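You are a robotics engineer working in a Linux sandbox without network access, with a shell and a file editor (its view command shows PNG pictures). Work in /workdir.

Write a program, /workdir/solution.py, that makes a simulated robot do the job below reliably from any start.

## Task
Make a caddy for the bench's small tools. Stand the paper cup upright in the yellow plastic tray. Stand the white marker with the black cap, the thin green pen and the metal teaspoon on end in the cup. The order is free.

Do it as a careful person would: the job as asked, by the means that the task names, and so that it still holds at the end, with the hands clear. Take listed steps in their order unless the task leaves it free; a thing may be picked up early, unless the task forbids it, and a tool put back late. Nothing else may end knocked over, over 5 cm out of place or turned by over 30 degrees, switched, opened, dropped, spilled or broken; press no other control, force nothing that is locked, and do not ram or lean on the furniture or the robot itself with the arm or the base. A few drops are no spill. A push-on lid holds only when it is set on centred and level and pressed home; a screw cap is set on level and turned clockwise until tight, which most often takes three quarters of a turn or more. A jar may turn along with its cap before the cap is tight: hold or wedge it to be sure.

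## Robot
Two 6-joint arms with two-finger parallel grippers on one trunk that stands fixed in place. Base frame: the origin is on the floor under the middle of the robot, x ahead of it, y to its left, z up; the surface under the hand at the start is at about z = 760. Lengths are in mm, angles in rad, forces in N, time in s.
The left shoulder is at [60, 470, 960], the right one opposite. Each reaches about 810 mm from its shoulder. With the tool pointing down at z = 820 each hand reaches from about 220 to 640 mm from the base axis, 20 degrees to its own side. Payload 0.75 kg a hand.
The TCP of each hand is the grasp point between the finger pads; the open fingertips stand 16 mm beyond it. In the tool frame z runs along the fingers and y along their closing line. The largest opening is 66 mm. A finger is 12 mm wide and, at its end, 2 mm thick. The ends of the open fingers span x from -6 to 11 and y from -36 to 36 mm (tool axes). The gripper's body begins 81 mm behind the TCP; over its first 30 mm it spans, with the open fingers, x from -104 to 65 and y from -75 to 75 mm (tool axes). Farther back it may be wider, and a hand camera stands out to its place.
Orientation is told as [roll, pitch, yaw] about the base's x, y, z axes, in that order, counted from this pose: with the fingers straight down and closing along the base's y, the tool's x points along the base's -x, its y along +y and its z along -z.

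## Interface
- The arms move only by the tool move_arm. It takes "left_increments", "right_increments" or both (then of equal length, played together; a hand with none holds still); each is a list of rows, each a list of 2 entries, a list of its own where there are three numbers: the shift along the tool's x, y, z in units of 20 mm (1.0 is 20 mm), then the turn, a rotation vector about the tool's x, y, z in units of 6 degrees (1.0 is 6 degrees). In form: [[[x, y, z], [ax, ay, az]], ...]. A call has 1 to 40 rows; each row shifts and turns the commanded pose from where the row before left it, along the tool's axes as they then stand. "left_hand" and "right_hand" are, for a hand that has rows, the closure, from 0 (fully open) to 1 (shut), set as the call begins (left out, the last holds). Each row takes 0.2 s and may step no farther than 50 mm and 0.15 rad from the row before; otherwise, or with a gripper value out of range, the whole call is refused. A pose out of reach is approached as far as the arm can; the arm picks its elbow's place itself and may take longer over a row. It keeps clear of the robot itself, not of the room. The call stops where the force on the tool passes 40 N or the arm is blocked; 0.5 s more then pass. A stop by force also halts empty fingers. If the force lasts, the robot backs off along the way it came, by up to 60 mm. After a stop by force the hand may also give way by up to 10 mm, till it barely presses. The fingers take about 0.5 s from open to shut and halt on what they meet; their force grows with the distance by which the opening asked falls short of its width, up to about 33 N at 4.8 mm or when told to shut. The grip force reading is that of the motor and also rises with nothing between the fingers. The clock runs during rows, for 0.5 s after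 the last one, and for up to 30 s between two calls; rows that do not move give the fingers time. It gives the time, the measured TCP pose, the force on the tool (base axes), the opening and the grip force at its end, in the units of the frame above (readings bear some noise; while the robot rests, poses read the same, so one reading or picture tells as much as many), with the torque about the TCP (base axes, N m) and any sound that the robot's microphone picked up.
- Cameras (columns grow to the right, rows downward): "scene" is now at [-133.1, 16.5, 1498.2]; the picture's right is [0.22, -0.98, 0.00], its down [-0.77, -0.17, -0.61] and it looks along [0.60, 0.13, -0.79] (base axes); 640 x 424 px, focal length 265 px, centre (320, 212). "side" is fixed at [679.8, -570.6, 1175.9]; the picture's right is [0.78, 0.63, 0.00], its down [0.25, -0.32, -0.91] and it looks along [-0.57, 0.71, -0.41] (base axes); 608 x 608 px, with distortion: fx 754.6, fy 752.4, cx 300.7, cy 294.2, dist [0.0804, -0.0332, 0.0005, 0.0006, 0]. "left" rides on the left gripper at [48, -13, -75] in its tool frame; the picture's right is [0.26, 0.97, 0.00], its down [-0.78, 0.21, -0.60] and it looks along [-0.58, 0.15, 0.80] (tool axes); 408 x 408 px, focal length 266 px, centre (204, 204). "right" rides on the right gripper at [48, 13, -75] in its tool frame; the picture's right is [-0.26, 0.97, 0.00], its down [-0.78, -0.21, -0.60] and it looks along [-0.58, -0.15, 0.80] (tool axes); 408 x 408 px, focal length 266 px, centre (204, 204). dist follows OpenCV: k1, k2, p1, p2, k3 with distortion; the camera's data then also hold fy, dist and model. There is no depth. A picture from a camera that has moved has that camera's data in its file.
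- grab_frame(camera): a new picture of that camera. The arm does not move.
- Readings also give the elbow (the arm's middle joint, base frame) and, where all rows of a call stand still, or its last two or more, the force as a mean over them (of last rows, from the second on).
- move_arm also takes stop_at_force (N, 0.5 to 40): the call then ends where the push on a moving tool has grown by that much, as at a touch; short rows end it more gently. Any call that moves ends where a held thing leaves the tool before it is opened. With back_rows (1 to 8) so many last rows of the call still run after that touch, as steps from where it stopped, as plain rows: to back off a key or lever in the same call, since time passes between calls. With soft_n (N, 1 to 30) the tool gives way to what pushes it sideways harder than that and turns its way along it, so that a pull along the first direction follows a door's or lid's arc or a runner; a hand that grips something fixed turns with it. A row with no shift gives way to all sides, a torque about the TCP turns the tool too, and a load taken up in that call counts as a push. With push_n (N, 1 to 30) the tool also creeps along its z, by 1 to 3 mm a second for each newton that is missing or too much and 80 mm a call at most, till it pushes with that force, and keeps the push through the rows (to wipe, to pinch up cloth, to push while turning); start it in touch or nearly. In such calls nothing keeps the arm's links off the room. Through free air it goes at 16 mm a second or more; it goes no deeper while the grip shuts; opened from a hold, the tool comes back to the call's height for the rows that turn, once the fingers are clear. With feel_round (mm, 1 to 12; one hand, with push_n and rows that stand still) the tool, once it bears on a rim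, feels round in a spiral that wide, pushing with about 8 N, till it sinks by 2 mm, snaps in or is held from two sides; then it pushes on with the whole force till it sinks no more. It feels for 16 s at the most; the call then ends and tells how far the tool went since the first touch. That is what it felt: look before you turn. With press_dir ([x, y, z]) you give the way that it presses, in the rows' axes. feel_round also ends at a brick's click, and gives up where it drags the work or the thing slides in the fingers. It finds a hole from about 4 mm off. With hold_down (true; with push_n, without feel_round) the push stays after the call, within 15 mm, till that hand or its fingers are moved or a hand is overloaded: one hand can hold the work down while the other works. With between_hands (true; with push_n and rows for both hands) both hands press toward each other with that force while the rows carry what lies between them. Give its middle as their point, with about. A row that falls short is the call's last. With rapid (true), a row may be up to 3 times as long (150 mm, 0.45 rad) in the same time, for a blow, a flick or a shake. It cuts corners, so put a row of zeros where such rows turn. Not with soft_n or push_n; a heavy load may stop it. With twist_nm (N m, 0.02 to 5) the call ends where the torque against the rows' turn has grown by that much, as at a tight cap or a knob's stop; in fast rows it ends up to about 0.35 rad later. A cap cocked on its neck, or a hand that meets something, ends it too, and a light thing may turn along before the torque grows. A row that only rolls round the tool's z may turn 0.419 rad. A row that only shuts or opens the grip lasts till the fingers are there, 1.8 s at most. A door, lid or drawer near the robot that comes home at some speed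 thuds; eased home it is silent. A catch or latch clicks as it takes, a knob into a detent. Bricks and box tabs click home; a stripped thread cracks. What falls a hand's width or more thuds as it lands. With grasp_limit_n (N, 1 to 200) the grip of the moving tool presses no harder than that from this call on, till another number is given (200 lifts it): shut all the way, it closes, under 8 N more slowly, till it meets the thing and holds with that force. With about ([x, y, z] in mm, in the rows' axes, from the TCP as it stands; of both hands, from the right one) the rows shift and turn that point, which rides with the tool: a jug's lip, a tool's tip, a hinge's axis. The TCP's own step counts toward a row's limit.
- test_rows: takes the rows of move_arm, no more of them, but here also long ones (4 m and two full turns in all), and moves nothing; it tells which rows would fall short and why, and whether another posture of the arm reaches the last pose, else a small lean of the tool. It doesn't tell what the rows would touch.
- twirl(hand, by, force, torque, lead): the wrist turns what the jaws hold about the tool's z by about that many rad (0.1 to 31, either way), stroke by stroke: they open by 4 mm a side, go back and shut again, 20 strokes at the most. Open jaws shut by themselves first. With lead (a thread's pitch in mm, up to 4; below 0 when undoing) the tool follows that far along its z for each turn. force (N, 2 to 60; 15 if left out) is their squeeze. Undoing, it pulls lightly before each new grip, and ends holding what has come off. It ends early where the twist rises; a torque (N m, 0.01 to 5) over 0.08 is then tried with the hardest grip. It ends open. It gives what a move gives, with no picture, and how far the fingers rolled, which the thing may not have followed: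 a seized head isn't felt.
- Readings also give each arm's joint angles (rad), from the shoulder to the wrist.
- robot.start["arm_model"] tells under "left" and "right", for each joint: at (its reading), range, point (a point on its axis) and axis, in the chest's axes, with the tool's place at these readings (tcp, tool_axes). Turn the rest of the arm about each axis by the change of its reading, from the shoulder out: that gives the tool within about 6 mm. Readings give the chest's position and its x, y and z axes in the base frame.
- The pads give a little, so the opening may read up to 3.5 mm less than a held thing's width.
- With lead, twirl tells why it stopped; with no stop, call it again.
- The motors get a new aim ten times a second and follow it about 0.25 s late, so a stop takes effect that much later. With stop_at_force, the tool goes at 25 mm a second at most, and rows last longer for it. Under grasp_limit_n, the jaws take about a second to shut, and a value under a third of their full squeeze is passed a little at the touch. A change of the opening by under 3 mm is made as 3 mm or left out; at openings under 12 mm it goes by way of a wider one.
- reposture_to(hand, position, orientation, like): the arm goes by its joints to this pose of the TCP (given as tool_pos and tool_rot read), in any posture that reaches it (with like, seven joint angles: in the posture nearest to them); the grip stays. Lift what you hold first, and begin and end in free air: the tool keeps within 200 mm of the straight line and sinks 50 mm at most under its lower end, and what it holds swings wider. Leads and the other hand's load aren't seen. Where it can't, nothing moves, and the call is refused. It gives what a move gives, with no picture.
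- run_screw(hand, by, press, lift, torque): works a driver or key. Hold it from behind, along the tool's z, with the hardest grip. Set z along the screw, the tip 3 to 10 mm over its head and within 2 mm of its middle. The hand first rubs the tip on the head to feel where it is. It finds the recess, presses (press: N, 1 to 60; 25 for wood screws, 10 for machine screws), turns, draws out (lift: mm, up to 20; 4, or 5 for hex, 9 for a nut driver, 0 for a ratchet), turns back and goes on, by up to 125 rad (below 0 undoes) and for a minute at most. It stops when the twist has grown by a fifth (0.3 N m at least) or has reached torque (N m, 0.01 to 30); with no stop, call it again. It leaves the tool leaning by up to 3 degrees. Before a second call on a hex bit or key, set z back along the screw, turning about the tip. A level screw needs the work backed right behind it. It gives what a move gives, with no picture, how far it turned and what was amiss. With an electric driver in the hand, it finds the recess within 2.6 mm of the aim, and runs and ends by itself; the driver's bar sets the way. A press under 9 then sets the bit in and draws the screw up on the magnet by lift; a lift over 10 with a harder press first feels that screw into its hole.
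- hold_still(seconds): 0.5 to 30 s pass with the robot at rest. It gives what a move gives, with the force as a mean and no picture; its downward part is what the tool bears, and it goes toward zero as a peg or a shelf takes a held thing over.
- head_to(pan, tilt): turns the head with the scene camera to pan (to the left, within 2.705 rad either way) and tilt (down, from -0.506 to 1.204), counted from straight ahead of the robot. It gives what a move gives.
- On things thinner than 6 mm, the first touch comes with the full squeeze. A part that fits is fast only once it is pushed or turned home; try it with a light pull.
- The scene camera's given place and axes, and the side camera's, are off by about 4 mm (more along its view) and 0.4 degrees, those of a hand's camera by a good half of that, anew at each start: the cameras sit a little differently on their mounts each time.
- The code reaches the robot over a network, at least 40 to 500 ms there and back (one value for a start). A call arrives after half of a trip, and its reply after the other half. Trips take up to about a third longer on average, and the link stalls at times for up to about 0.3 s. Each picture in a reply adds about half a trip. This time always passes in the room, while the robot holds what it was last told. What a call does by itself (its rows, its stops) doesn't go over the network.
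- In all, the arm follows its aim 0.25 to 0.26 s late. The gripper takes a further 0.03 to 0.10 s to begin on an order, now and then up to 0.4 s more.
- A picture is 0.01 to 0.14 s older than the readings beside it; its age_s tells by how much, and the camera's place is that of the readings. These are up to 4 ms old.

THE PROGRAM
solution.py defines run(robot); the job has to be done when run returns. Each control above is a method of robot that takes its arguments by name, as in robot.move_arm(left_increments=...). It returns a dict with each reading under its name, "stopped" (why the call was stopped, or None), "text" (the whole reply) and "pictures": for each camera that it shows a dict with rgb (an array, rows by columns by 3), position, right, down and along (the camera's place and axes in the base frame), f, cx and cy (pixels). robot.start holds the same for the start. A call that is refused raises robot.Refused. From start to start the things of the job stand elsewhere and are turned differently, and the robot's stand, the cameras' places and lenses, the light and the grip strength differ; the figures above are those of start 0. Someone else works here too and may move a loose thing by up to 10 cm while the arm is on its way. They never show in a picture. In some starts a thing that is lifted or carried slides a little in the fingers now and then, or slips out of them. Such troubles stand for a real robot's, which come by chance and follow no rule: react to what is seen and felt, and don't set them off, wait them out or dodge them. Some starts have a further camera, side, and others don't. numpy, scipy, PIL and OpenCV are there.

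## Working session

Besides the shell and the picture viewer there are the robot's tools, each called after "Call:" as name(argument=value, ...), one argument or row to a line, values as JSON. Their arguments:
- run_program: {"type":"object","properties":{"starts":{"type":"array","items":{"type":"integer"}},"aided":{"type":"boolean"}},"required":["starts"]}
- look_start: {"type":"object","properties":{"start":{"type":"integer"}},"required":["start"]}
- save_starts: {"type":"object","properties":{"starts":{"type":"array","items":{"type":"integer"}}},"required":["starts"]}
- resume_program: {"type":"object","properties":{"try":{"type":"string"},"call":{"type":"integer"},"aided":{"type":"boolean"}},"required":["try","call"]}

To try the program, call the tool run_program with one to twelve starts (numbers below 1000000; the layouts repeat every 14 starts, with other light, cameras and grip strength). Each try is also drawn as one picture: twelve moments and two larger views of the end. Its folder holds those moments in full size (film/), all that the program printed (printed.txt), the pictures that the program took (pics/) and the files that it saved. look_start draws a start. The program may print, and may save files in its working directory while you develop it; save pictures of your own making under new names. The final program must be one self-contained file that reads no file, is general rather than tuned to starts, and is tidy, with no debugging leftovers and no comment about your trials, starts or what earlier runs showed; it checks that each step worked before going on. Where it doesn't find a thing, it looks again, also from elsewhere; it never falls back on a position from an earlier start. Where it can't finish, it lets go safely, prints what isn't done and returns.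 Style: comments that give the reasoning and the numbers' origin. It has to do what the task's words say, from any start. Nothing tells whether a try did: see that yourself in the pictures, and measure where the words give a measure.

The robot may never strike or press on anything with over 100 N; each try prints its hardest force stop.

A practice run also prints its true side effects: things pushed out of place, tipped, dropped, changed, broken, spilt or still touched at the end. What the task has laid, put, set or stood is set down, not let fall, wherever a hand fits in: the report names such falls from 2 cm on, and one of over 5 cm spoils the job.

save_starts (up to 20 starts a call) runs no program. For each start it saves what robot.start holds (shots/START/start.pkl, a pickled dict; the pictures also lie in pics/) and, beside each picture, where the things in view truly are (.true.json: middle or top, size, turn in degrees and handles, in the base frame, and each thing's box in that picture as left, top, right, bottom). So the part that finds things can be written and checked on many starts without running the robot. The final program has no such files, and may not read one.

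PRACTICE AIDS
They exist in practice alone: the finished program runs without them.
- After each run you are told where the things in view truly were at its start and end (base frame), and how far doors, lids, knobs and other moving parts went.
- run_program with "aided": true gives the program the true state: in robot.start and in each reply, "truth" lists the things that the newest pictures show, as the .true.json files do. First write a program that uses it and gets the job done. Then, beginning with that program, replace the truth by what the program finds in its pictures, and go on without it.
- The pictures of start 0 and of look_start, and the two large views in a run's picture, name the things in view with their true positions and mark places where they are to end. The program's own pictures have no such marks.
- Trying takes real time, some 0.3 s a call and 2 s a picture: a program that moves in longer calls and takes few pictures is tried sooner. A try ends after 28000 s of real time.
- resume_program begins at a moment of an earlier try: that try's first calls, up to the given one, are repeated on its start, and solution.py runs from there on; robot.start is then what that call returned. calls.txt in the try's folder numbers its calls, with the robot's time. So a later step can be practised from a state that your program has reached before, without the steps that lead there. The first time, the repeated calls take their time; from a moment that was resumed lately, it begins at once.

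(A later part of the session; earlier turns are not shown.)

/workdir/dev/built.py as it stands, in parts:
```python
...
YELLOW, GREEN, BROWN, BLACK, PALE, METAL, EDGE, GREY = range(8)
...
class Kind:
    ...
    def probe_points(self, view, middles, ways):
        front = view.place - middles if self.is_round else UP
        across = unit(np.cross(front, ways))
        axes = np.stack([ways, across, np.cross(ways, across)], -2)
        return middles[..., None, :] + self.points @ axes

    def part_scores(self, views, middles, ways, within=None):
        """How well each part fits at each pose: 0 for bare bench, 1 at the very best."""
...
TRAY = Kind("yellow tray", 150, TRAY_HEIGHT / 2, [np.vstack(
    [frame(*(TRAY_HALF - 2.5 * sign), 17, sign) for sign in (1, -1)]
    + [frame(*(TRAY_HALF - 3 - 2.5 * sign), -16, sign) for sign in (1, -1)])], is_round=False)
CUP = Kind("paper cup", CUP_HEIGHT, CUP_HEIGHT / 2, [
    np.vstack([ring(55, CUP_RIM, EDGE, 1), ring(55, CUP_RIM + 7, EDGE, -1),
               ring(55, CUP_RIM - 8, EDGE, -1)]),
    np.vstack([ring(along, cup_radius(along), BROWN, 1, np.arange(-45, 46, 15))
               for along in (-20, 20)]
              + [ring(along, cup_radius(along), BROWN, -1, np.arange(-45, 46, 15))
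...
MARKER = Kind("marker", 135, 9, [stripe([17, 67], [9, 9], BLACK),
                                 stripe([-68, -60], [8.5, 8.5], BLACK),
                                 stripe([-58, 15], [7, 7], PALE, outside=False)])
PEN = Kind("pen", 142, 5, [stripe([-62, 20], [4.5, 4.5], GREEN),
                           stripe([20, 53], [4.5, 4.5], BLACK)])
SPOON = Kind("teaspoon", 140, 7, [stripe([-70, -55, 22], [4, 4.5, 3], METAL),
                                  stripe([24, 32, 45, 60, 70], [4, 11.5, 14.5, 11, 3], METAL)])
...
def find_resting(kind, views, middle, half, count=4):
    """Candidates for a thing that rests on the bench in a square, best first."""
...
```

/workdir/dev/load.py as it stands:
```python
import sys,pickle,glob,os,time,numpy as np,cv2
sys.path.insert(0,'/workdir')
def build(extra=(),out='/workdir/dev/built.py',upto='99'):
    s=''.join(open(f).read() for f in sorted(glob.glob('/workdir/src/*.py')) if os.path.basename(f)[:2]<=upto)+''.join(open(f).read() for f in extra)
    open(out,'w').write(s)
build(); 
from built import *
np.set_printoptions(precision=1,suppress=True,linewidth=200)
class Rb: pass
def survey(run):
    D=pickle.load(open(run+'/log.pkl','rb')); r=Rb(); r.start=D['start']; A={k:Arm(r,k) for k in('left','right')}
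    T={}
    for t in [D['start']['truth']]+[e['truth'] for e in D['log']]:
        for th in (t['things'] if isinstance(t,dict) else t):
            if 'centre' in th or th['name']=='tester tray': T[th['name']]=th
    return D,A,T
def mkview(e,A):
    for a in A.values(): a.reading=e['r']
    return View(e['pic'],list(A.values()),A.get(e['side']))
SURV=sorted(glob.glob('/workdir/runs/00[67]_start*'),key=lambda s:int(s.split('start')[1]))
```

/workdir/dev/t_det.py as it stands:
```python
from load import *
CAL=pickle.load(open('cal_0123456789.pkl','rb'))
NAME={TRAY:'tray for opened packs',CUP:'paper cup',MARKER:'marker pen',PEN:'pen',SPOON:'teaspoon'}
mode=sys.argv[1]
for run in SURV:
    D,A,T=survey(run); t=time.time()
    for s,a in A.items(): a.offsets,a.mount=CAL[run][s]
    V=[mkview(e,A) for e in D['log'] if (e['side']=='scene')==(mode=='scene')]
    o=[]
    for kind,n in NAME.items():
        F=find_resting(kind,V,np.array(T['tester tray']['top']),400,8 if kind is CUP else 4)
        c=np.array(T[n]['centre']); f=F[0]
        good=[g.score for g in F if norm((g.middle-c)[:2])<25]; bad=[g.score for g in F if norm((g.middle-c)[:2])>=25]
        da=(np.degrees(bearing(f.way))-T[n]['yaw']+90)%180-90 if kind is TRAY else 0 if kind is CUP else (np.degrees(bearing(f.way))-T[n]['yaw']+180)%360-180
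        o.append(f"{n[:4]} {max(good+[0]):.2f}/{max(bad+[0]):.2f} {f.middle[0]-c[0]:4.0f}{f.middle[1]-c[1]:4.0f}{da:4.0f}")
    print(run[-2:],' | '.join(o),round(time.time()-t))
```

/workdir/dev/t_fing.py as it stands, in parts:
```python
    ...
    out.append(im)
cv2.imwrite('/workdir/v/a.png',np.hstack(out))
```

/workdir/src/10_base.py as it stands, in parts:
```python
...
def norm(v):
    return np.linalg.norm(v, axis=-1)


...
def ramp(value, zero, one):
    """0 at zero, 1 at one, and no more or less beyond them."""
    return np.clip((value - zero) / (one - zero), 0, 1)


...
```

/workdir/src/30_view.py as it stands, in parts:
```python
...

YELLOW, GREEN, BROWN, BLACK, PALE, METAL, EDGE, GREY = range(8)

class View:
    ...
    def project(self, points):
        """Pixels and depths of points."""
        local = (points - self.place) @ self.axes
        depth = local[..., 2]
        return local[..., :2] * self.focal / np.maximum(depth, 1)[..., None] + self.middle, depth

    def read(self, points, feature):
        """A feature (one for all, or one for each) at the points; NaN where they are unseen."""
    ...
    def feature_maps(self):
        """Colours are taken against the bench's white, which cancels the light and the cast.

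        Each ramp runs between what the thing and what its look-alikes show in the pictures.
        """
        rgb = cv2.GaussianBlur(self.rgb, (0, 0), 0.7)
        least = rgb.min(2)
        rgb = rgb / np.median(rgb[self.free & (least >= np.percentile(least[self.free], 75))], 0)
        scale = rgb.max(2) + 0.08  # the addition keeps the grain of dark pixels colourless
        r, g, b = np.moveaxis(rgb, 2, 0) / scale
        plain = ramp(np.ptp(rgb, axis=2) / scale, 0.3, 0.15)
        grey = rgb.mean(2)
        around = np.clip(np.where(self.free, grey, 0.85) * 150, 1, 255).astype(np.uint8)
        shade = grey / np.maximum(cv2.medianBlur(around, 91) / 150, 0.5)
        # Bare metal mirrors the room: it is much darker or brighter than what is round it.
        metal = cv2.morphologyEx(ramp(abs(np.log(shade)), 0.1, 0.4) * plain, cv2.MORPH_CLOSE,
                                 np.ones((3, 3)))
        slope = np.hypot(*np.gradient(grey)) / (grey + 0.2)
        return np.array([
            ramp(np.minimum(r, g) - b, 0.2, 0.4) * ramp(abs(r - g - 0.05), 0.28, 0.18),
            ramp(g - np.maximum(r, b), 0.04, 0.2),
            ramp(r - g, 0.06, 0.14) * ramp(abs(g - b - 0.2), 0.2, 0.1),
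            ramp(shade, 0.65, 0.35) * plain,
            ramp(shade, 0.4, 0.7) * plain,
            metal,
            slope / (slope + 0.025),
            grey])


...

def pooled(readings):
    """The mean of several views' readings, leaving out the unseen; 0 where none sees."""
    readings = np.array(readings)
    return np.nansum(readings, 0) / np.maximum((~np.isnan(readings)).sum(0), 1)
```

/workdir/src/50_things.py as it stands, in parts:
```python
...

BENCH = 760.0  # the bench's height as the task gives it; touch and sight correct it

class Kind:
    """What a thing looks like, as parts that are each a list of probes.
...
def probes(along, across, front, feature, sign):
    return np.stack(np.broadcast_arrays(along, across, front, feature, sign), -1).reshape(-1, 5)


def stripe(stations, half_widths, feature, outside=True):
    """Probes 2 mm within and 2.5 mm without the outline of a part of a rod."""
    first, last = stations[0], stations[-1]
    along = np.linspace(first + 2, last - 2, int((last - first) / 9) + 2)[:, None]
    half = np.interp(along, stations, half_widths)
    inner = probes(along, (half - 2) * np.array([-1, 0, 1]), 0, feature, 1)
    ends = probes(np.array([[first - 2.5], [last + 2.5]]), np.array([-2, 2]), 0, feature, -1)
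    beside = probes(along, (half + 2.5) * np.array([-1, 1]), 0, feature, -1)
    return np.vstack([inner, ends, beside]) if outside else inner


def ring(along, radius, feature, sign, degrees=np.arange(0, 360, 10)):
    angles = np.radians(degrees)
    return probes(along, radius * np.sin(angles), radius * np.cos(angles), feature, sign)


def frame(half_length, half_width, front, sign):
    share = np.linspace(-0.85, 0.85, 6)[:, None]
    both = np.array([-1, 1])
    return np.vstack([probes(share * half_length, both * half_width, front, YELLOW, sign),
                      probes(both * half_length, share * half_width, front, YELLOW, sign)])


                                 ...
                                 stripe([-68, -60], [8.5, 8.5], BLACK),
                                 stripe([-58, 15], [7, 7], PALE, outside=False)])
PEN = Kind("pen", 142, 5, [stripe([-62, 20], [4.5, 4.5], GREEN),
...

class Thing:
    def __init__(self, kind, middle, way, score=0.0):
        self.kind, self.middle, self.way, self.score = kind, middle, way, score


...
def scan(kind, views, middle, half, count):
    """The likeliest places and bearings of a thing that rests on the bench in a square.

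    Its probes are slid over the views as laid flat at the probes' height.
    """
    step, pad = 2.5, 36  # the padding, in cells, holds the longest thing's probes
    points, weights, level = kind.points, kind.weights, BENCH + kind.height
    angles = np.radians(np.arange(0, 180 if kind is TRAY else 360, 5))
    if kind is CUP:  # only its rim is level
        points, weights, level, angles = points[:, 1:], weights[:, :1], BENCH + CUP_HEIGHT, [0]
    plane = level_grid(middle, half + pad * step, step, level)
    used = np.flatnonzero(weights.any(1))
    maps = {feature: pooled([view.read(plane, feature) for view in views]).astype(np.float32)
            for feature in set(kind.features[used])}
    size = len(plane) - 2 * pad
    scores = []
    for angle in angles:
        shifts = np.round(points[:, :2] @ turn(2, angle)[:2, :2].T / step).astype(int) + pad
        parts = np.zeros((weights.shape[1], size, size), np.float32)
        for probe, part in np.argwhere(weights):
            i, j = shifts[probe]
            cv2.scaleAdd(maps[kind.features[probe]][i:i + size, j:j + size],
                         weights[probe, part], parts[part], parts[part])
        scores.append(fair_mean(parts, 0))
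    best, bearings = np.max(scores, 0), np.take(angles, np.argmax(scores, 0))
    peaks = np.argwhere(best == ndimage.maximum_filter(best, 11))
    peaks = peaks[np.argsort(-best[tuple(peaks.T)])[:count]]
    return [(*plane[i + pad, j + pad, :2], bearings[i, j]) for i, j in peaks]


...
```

```bash
cd /workdir && sed -i 's/step, pad = 2.5, 36/step, pad = 2.5, 40/' src/50_things.py && cd dev && python t_det.py hand && python t_det.py scene
```

```text
t0 tray 0.55/0.29   -2   4 -89 | pape 0.39/0.05   -1   4   0 | mark 0.77/0.40   -2   4   0 | pen 0.91/0.28   -5   5  -1 | teas 0.57/0.44   -0   4   1 5
t1 tray 0.30/0.18   18   3 -90 | pape 0.47/0.04    2   0   0 | mark 0.57/0.38   19  10   0 | pen 0.57/0.20   14   5   1 | teas 0.66/0.49    1   2  -1 5
t2 tray 0.46/0.23    1   3  90 | pape 0.46/0.05    2   2   0 | mark 0.66/0.44    1   6   0 | pen 0.82/0.31   -1   3   1 | teas 0.65/0.34    1   2   0 5
t3 tray 0.43/0.18   13  -5  89 | pape 0.45/0.05    9  -7   0 | mark 0.62/0.51   21  -3  -2 | pen 0.77/0.24   17  -2  -1 | teas 0.63/0.45   10  -4  -1 5
t4 tray 0.56/0.28   -3   2  90 | pape 0.36/0.04   -2   3   0 | mark 0.68/0.45   -3   0  -0 | pen 0.91/0.29   -1  -2   1 | teas 0.61/0.47   -1   5  -1 5
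t5 tray 0.44/0.24   -2   4 -89 | pape 0.46/0.05    2   8   0 | mark 0.74/0.43   -3   5   1 | pen 0.79/0.27   -8   4   1 | teas 0.68/0.45    2   8   1 5
t6 tray 0.47/0.26   -6  -5  90 | pape 0.49/0.04   -7  -5   0 | mark 0.70/0.58   -1  -4  -1 | pen 0.74/0.25   -4  -7  -0 | teas 0.55/0.38   -6  -2   0 5
t7 tray 0.43/0.21   -2  -4  89 | pape 0.41/0.04   -4  -4   0 | mark 0.50/0.42   -5  -2  -2 | pen 0.65/0.25   -1  -2  -2 | teas 0.50/0.39   -2  -4  -1 5
t8 tray 0.37/0.20    9  -0  89 | pape 0.53/0.04    8  -2   0 | mark 0.66/0.42   13  -2  -1 | pen 0.71/0.22   10  -2  -1 | teas 0.53/0.44    7  -1  -0 5
t9 tray 0.36/0.17   -7  -6  89 | pape 0.44/0.04    2  -3   0 | mark 0.65/0.42   -4  -7  -2 | pen 0.70/0.26   -3  -5  -2 | teas 0.56/0.46    2  -2  -1 5
10 tray 0.61/0.35   -6   1  90 | pape 0.50/0.05   -6   1   0 | mark 0.62/0.42   -1   3  -0 | pen 0.95/0.29   -5   1  -0 | teas 0.58/0.43  -12  10   2 3
11 tray 0.45/0.24   -1   1 -90 | pape 0.50/0.05   -1   1   0 | mark 0.58/0.48   -0   4  -0 | pen 0.74/0.24   -4   2   0 | teas 0.65/0.39    2   0   1 5
12 tray 0.51/0.27    6  -3  90 | pape 0.21/0.04    4  -2   0 | mark 0.60/0.47    7  -0  -0 | pen 0.83/0.27    8  -4   0 | teas 0.00/0.42 -140 -42 126 5
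13 tray 0.54/0.28   -6  -8  89 | pape 0.32/0.04   -8  -3   0 | mark 0.78/0.39   -4 -12  -2 | pen 0.93/0.29   -2  -7  -2 | teas 0.58/0.39   -6  -4  -1 5
t0 tray 0.30/0.21   19  -5  89 | pape 0.36/0.06    6  -6   0 | mark 0.60/0.39    8  -2  -2 | pen 0.63/0.21    7   1  -1 | teas 0.00/0.47  -39 458  -1 1
t1 tray 0.43/0.27    3  -6 -89 | pape 0.45/0.05    7  -6   0 | mark 0.60/0.40    2  -2   1 | pen 0.68/0.22    1  -6   1 | teas 0.65/0.40    5  -7  -2 1
t2 tray 0.46/0.00    3   3  90 | pape 0.45/0.06    5   3   0 | mark 0.53/0.39    8   6  -1 | pen 0.43/0.21    5   4  -1 | teas 0.00/0.52 -187 518 -55 1
t3 tray 0.22/0.00   13   1  90 | pape 0.31/0.05    2   2   0 | mark 0.00/0.52  -68 -26 155 | pen 0.53/0.21    5   4  -0 | teas 0.52/0.41    3   2  -2 1
t4 tray 0.34/0.25   15   0 -90 | pape 0.42/0.05    4  -1   0 | mark 0.71/0.46    3   2   0 | pen 0.81/0.28    5   1   0 | teas 0.58/0.47    6   1  -0 1
t5 tray 0.33/0.00   -8  -3 -90 | pape 0.32/0.04   -2  -1   0 | mark 0.55/0.42   -0  -1   1 | pen 0.45/0.18   -1  -2  -1 | teas 0.45/0.40   -3   0  -3 1
t6 tray 0.39/0.22   -8   4 -89 | pape 0.39/0.10   -4   5   0 | mark 0.48/0.60  -42 -85-177 | pen 0.67/0.24   -3   4  -0 | teas 0.63/0.41   -1   7  -0 1
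t7 tray 0.31/0.20   14  -6 -90 | pape 0.35/0.15   -2  -3   0 | mark 0.65/0.41   -0  -4  -1 | pen 0.51/0.24    2  -3  -1 | teas 0.50/0.35   -0  -3   2 1
t8 tray 0.44/0.27   11  -1 -89 | pape 0.41/0.07   13  -3   0 | mark 0.43/0.39   21   2   1 | pen 0.74/0.22   14  -2   1 | teas 0.55/0.36   14  -2  -1 1
t9 tray 0.34/0.19   -3   5  89 | pape 0.37/0.05    0   4   0 | mark 0.59/0.45    1   9  -2 | pen 0.59/0.26    2  10  -1 | teas 0.55/0.41   -1   4  -1 1
10 tray 0.35/0.03   -3 -18 -90 | pape 0.36/0.05    0 -12   0 | mark 0.00/0.47 -102 201   8 | pen 0.56/0.23    2 -11   1 | teas 0.00/0.47 -465  92 -49 1
11 tray 0.36/0.00    1   3 -89 | pape 0.38/0.05    2   3   0 | mark 0.36/0.43   47 -96  57 | pen 0.49/0.21    0   7   0 | teas 0.45/0.39   -1   5   2 1
12 tray 0.30/0.24   18  -8  90 | pape 0.32/0.05    3  -9   0 | mark 0.53/0.44    7  -3   1 | pen 0.44/0.23    8  -4  -1 | teas 0.00/0.42 -113  81 118 1
13 tray 0.20/0.29   25   4  90 | pape 0.42/0.07   10   6   0 | mark 0.62/0.43    6   7  -2 | pen 0.69/0.37   10   9   0 | teas 0.47/0.38    7   7  -2 1
```

```bash
cd /workdir/dev && cat > viz.py <<'E'
from load import *
def draw(im,v,th,scale=1,col=None):
    px,d=v.project(th.kind.probe_points(v,th.middle,th.way))
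    for p,w,dd in zip(px,th.kind.weights.sum(1),d):
        if dd>20: cv2.circle(im,(int((p[0]+.5)*scale),int((p[1]+.5)*scale)),1,col or ((255,0,0) if w>0 else (0,80,255)),-1)
def crop(v,th,size=270,span=110):
    px,d=v.project(th.middle); s=size/2/(span*v.focal/d)
    M=np.array([[s,0,size/2-s*px[0]],[0,s,size/2-s*px[1]]])
    im=np.clip(cv2.warpAffine(v.rgb*np.where(v.free,1,0.6)[...,None].astype(np.float32),M,(size,size),flags=cv2.INTER_CUBIC)*1.3,0,255).astype(np.uint8)
    P,dd=v.project(th.kind.probe_points(v,th.middle,th.way))
    for p,w in zip(P*s+M[:,2],th.kind.weights.sum(1)):
        if abs(p).max()<2000: cv2.circle(im,(int(p[0]+.5),int(p[1]+.5)),1,(255,0,0) if w>0 else (0,80,255),-1)
    return im
def bestview(V,th):
    return min(V,key=lambda v:norm(v.place-th.middle)+2000*np.isnan(v.read(th.kind.probe_points(v,th.middle,th.way),GREY)).mean())
def sheet(ims,n,path='/workdir/v/a.png'):
    ims=list(ims)
    while len(ims)%n: ims.append(ims[0]*0)
    cv2.imwrite(path,np.vstack([np.hstack(ims[i:i+n]) for i in range(0,len(ims),n)])[...,::-1])
def label(im,t): cv2.putText(im,t,(3,14),0,0.45,(0,0,0),3); cv2.putText(im,t,(3,14),0,0.45,(255,255,0),1); return im
NAME={TRAY:'tray for opened packs',CUP:'paper cup',MARKER:'marker pen',PEN:'pen',SPOON:'teaspoon'}
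E
cat > t_det2.py <<'E'
from viz import *
CAL=pickle.load(open('cal_0123456789.pkl','rb'))
ims=[]
for k in (0,1,3,6,11):
    run=SURV[k]
    D,A,T=survey(run); t=time.time()
    for s,a in A.items(): a.offsets,a.mount=CAL[run][s]
    V=[mkview(e,A) for e in D['log'] if (e['side']!='scene')]
    for kind,n in ((TRAY,1),(CUP,1),(MARKER,3),(SPOON,3)):
        F=find_resting(kind,V,np.array(T['tester tray']['top']),400,4)
        for f in F[(n>1):n]: ims.append(label(crop(bestview(V,f),f,320),f"{k} {kind.name[:5]} {np.round(kind.part_scores(V,f.middle,f.way)*100).astype(int)}"))
sheet(ims,6)
E
python t_det2.py
```

```text
(no output)
```

View /workdir/v/a.png

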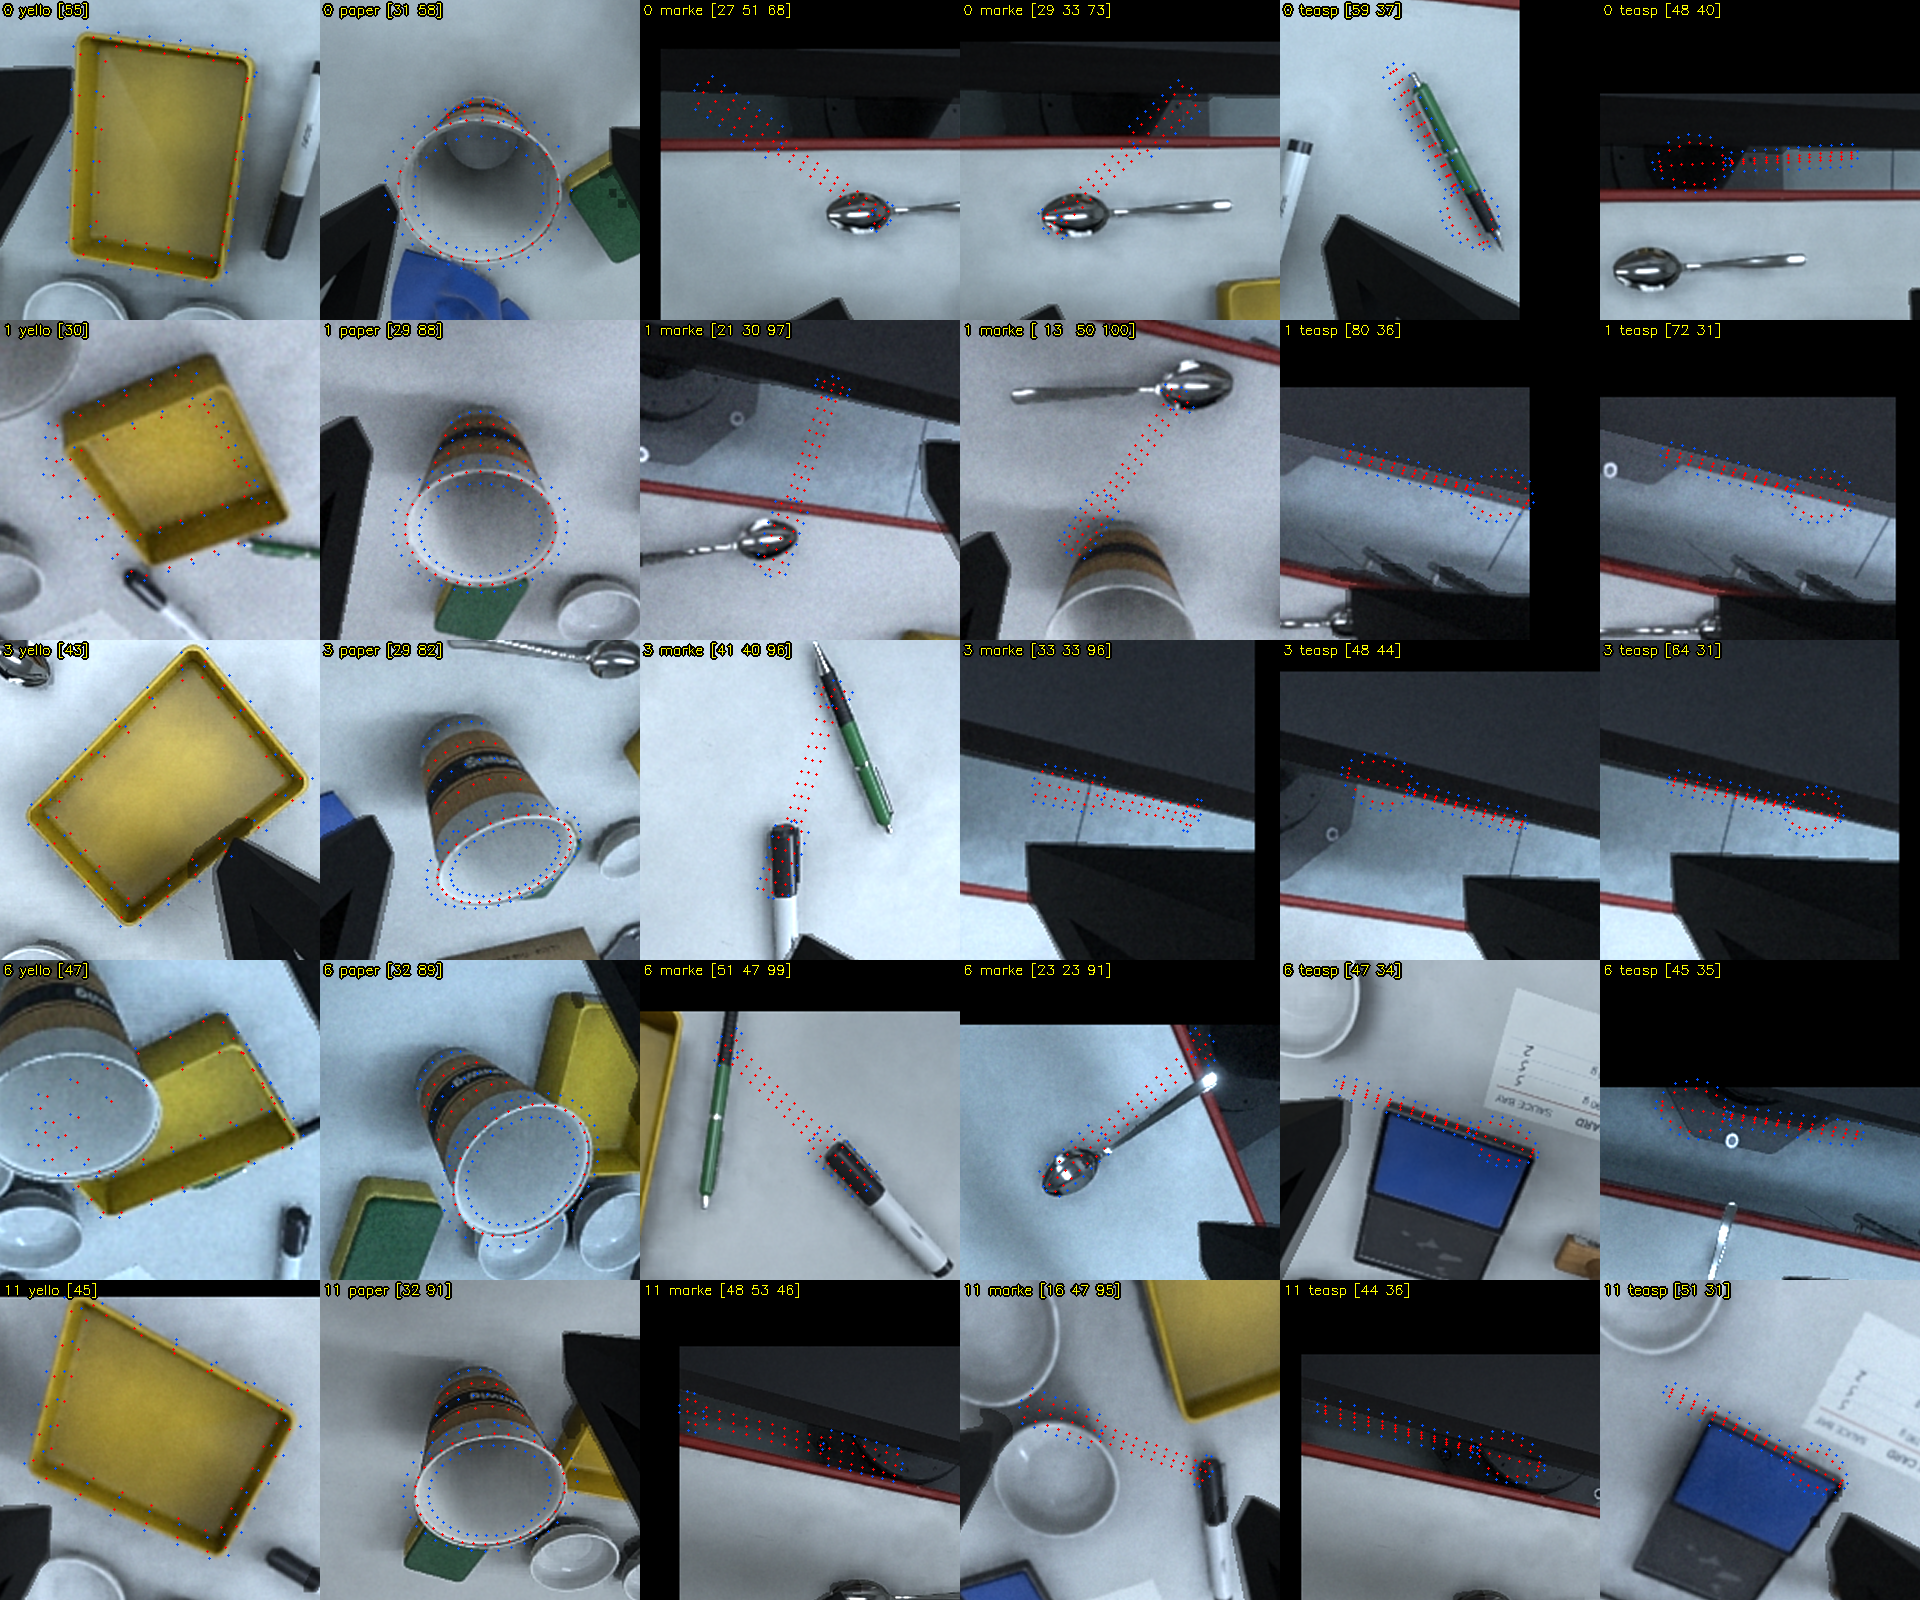

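```bash
cd /workdir && python - <<'E'
s=open('src/30_view.py').read()
s=s.replace('''            slope / (slope + 0.025),
''','''            np.tanh(np.maximum(slope - 1.5 * np.median(slope[self.free]), 0) / 0.03),
''')
s=s.replace('''            ramp(shade, 0.4, 0.7) * plain,
''','').replace("YELLOW, GREEN, BROWN, BLACK, PALE, METAL, EDGE, GREY = range(8)","YELLOW, GREEN, BROWN, BLACK, METAL, EDGE, GREY = range(7)")
s=s.replace('''def pooled(readings):
    """The mean of several views' readings, leaving out the unseen; 0 where none sees."""
    readings = np.array(readings)
    return np.nansum(readings, 0) / np.maximum((~np.isnan(readings)).sum(0), 1)
''','''def pooled(readings):
    """The mean of several views' readings, leaving out the unseen; 0.3 where none sees."""
    readings = np.array(readings)
    return (np.nansum(readings, 0) + 0.003) / ((~np.isnan(readings)).sum(0) + 0.01)
''')
open('src/30_view.py','w').write(s)
s=open('src/50_things.py').read()
a=s.index('def stripe'); b=s.index('def ring')
s=s[:a]+'''def stripe(stations, half_widths, feature):
    """Probes 2 mm within and 2.5 mm without the outline of a part of a rod."""
    first, last = stations[0], stations[-1]
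    along = np.linspace(first + 2, last - 2, int((last - first) / 9) + 2)[:, None]
    half = np.interp(along, stations, half_widths)
    return np.vstack([
        probes(along, (half - 2) * np.array([-1, 0, 1]), 0, feature, 1),
        probes(along, (half + 2.5) * BOTH, 0, feature, -1),
        probes(np.array([[first - 2.5], [last + 2.5]]), 2 * BOTH, 0, feature, -1)])


def contour(stations, half_widths):
    """Probes for an edge along the outline of a part of a rod, and for none 6 mm outside it."""
    along = np.linspace(stations[0], stations[-1], int(np.ptp(stations) / 7))[:, None]
    half = np.interp(along, stations, half_widths)
    return np.vstack([probes(along, half * BOTH, 0, EDGE, 1),
                      probes(along, (half + 6) * BOTH, 0, EDGE, -1)])


'''+s[b:]
s=s.replace("    both = np.array([-1, 1])\n","").replace("both *","BOTH *")
s=s.replace("BENCH = 760.0","BOTH = np.array([-1, 1])\nBENCH = 760.0")
s=s.replace("stripe([-58, 15], [7, 7], PALE, outside=False)","contour([-58, 15], [8.5, 8.5])")
a=s.index('SPOON = ');b=s.index('class Thing')
s=s[:a]+'''HANDLE, BOWL = ([-70, -55, 22], [4, 4.5, 3]), ([24, 32, 45, 60, 70], [4, 11.5, 14.5, 11, 3])
SPOON = Kind("teaspoon", 140, 7, [stripe(*HANDLE, METAL), stripe(*BOWL, METAL),
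                                  contour(*HANDLE), contour(*BOWL)])


'''+s[b:]
open('src/50_things.py','w').write(s)
E
cd dev && sed -i 's/-T\[n\]\[.yaw.\]+90)%180-90 if/-T[n]["yaw"])%180-90 if/' t_det.py && python t_det.py hand && python t_det.py scene && python t_det2.py
```

```text
t0 tray 0.55/0.29   -2   4   1 | pape 0.55/0.07   -1   4   0 | mark 0.62/0.37   -3   5   0 | pen 0.90/0.28   -5   5  -1 | teas 0.60/0.36   -1   4   1 6
t1 tray 0.30/0.18   18   3   0 | pape 0.66/0.05    2   1   0 | mark 0.47/0.27   18  10   0 | pen 0.57/0.20   14   5   1 | teas 0.63/0.29    1   1  -1 6
t2 tray 0.46/0.23    1   3  -0 | pape 0.65/0.07    2   2   0 | mark 0.50/0.30    0   5   0 | pen 0.82/0.31   -1   3   1 | teas 0.62/0.27    1   2   1 6
t3 tray 0.43/0.18   13  -5  -1 | pape 0.63/0.08    9  -6   0 | mark 0.49/0.35   22  -3  -2 | pen 0.76/0.24   17  -2  -1 | teas 0.66/0.33    9  -4  -1 6
t4 tray 0.56/0.28   -3   2  -0 | pape 0.52/0.07   -2   3   0 | mark 0.53/0.39   -4   1  -0 | pen 0.91/0.29   -1  -2   1 | teas 0.61/0.39   -1   5  -1 6
t5 tray 0.44/0.24   -2   4   1 | pape 0.61/0.09    2   8   0 | mark 0.57/0.31   -3   6   1 | pen 0.79/0.27   -8   4   1 | teas 0.69/0.27    2   8   1 6
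t6 tray 0.47/0.26   -6  -5  -0 | pape 0.66/0.06   -7  -5   0 | mark 0.52/0.35   -1  -4  -1 | pen 0.74/0.22   -4  -7  -0 | teas 0.56/0.32   -6  -2   0 6
t7 tray 0.42/0.21   -2  -4  -1 | pape 0.55/0.12   -3  -3   0 | mark 0.37/0.33   -5  -1  -1 | pen 0.65/0.25   -1  -2  -2 | teas 0.50/0.33   -0   0  -1 5
t8 tray 0.37/0.20    9  -0  -1 | pape 0.71/0.08    7  -2   0 | mark 0.53/0.33   14  -1  -1 | pen 0.71/0.22   10  -2  -1 | teas 0.56/0.33    7  -0   0 6
t9 tray 0.36/0.17   -7  -6  -1 | pape 0.58/0.07    1  -3   0 | mark 0.48/0.28   -3  -6  -1 | pen 0.70/0.25   -3  -5  -2 | teas 0.53/0.35    2  -3  -1 5
10 tray 0.61/0.35   -6   1  -0 | pape 0.64/0.08   -6   1   0 | mark 0.51/0.39   -0   4  -0 | pen 0.95/0.29   -5   1  -0 | teas 0.56/0.30  -12   9   2 3
11 tray 0.45/0.24   -1   1   0 | pape 0.66/0.08   -1   1   0 | mark 0.48/0.25   -0   4   0 | pen 0.74/0.24   -4   2   0 | teas 0.65/0.36    2   1   1 5
12 tray 0.51/0.27    6  -3  -0 | pape 0.26/0.07    4  -3   0 | mark 0.51/0.29    7  -0  -0 | pen 0.83/0.27    8  -4   0 | teas 0.40/0.37    6  -1   0 5
13 tray 0.54/0.28   -6  -8  -1 | pape 0.44/0.08   -8  -4   0 | mark 0.56/0.37   -4 -12  -2 | pen 0.93/0.29   -2  -7  -2 | teas 0.59/0.33   -6  -4  -1 6
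t0 tray 0.30/0.21   19  -5  -1 | pape 0.50/0.09    6  -6   0 | mark 0.52/0.35    8  -1  -2 | pen 0.62/0.21    7   1  -1 | teas 0.46/0.36    4  -5   2 1
t1 tray 0.43/0.26    3  -6   1 | pape 0.63/0.16    7  -6   0 | mark 0.49/0.35    2  -2   1 | pen 0.67/0.21    1  -6   1 | teas 0.60/0.42    5  -6  -2 1
t2 tray 0.45/0.00    3   3  -0 | pape 0.57/0.10    4   2   0 | mark 0.43/0.25    8   6  -1 | pen 0.42/0.22    5   4  -1 | teas 0.44/0.40    7   2  -1 1
t3 tray 0.21/0.00   13   1  -0 | pape 0.34/0.06    2   2   0 | mark 0.25/0.25  225-100 149 | pen 0.52/0.19    5   4  -0 | teas 0.51/0.40    3   3  -3 1
t4 tray 0.33/0.25   15   0   0 | pape 0.51/0.23    3  -1   0 | mark 0.45/0.31    3   1   0 | pen 0.81/0.28    5   1   0 | teas 0.58/0.35    6   0  -0 1
t5 tray 0.33/0.00   -8  -3   0 | pape 0.41/0.20   -3  -3   0 | mark 0.45/0.44   -2   1  -1 | pen 0.45/0.17   -1  -2  -1 | teas 0.47/0.40   -2   0  -3 1
t6 tray 0.39/0.22   -8   4   1 | pape 0.48/0.21   -4   5   0 | mark 0.38/0.47 -199-535  24 | pen 0.66/0.24   -3   4  -0 | teas 0.55/0.32    1   7   0 1
t7 tray 0.30/0.19   14  -6   0 | pape 0.43/0.21   -2  -3   0 | mark 0.43/0.31    1  -1  -1 | pen 0.51/0.24    2  -3  -1 | teas 0.50/0.33    1  -1   4 1
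t8 tray 0.44/0.26   11  -1   1 | pape 0.52/0.12   13  -3   0 | mark 0.32/0.27   21   2   1 | pen 0.73/0.22   14  -2   1 | teas 0.53/0.36   14  -2  -0 1
t9 tray 0.34/0.19   -3   5  -1 | pape 0.53/0.12    0   4   0 | mark 0.52/0.36    0   9  -2 | pen 0.58/0.25    2  10  -1 | teas 0.49/0.34   -1   5  -2 1
10 tray 0.35/0.11   -3 -18   0 | pape 0.44/0.06    1 -12   0 | mark 0.22/0.33  -89 217-172 | pen 0.56/0.23    2 -11   1 | teas 0.00/0.33 -463 291 132 1
11 tray 0.35/0.00    1   3   1 | pape 0.48/0.08    1   2   0 | mark 0.24/0.27  222 -18 100 | pen 0.48/0.21    0   7   0 | teas 0.43/0.36   -1   4   2 1
12 tray 0.30/0.24   18  -8  -0 | pape 0.48/0.08    4  -9   0 | mark 0.41/0.25    7  -2   1 | pen 0.44/0.23    8  -4  -1 | teas 0.46/0.32   11 -12   1 1
13 tray 0.20/0.29   25   4  -0 | pape 0.56/0.10   10   6   0 | mark 0.49/0.32    5   7  -1 | pen 0.69/0.32   10   9   0 | teas 0.47/0.33    8   7  -2 1
```

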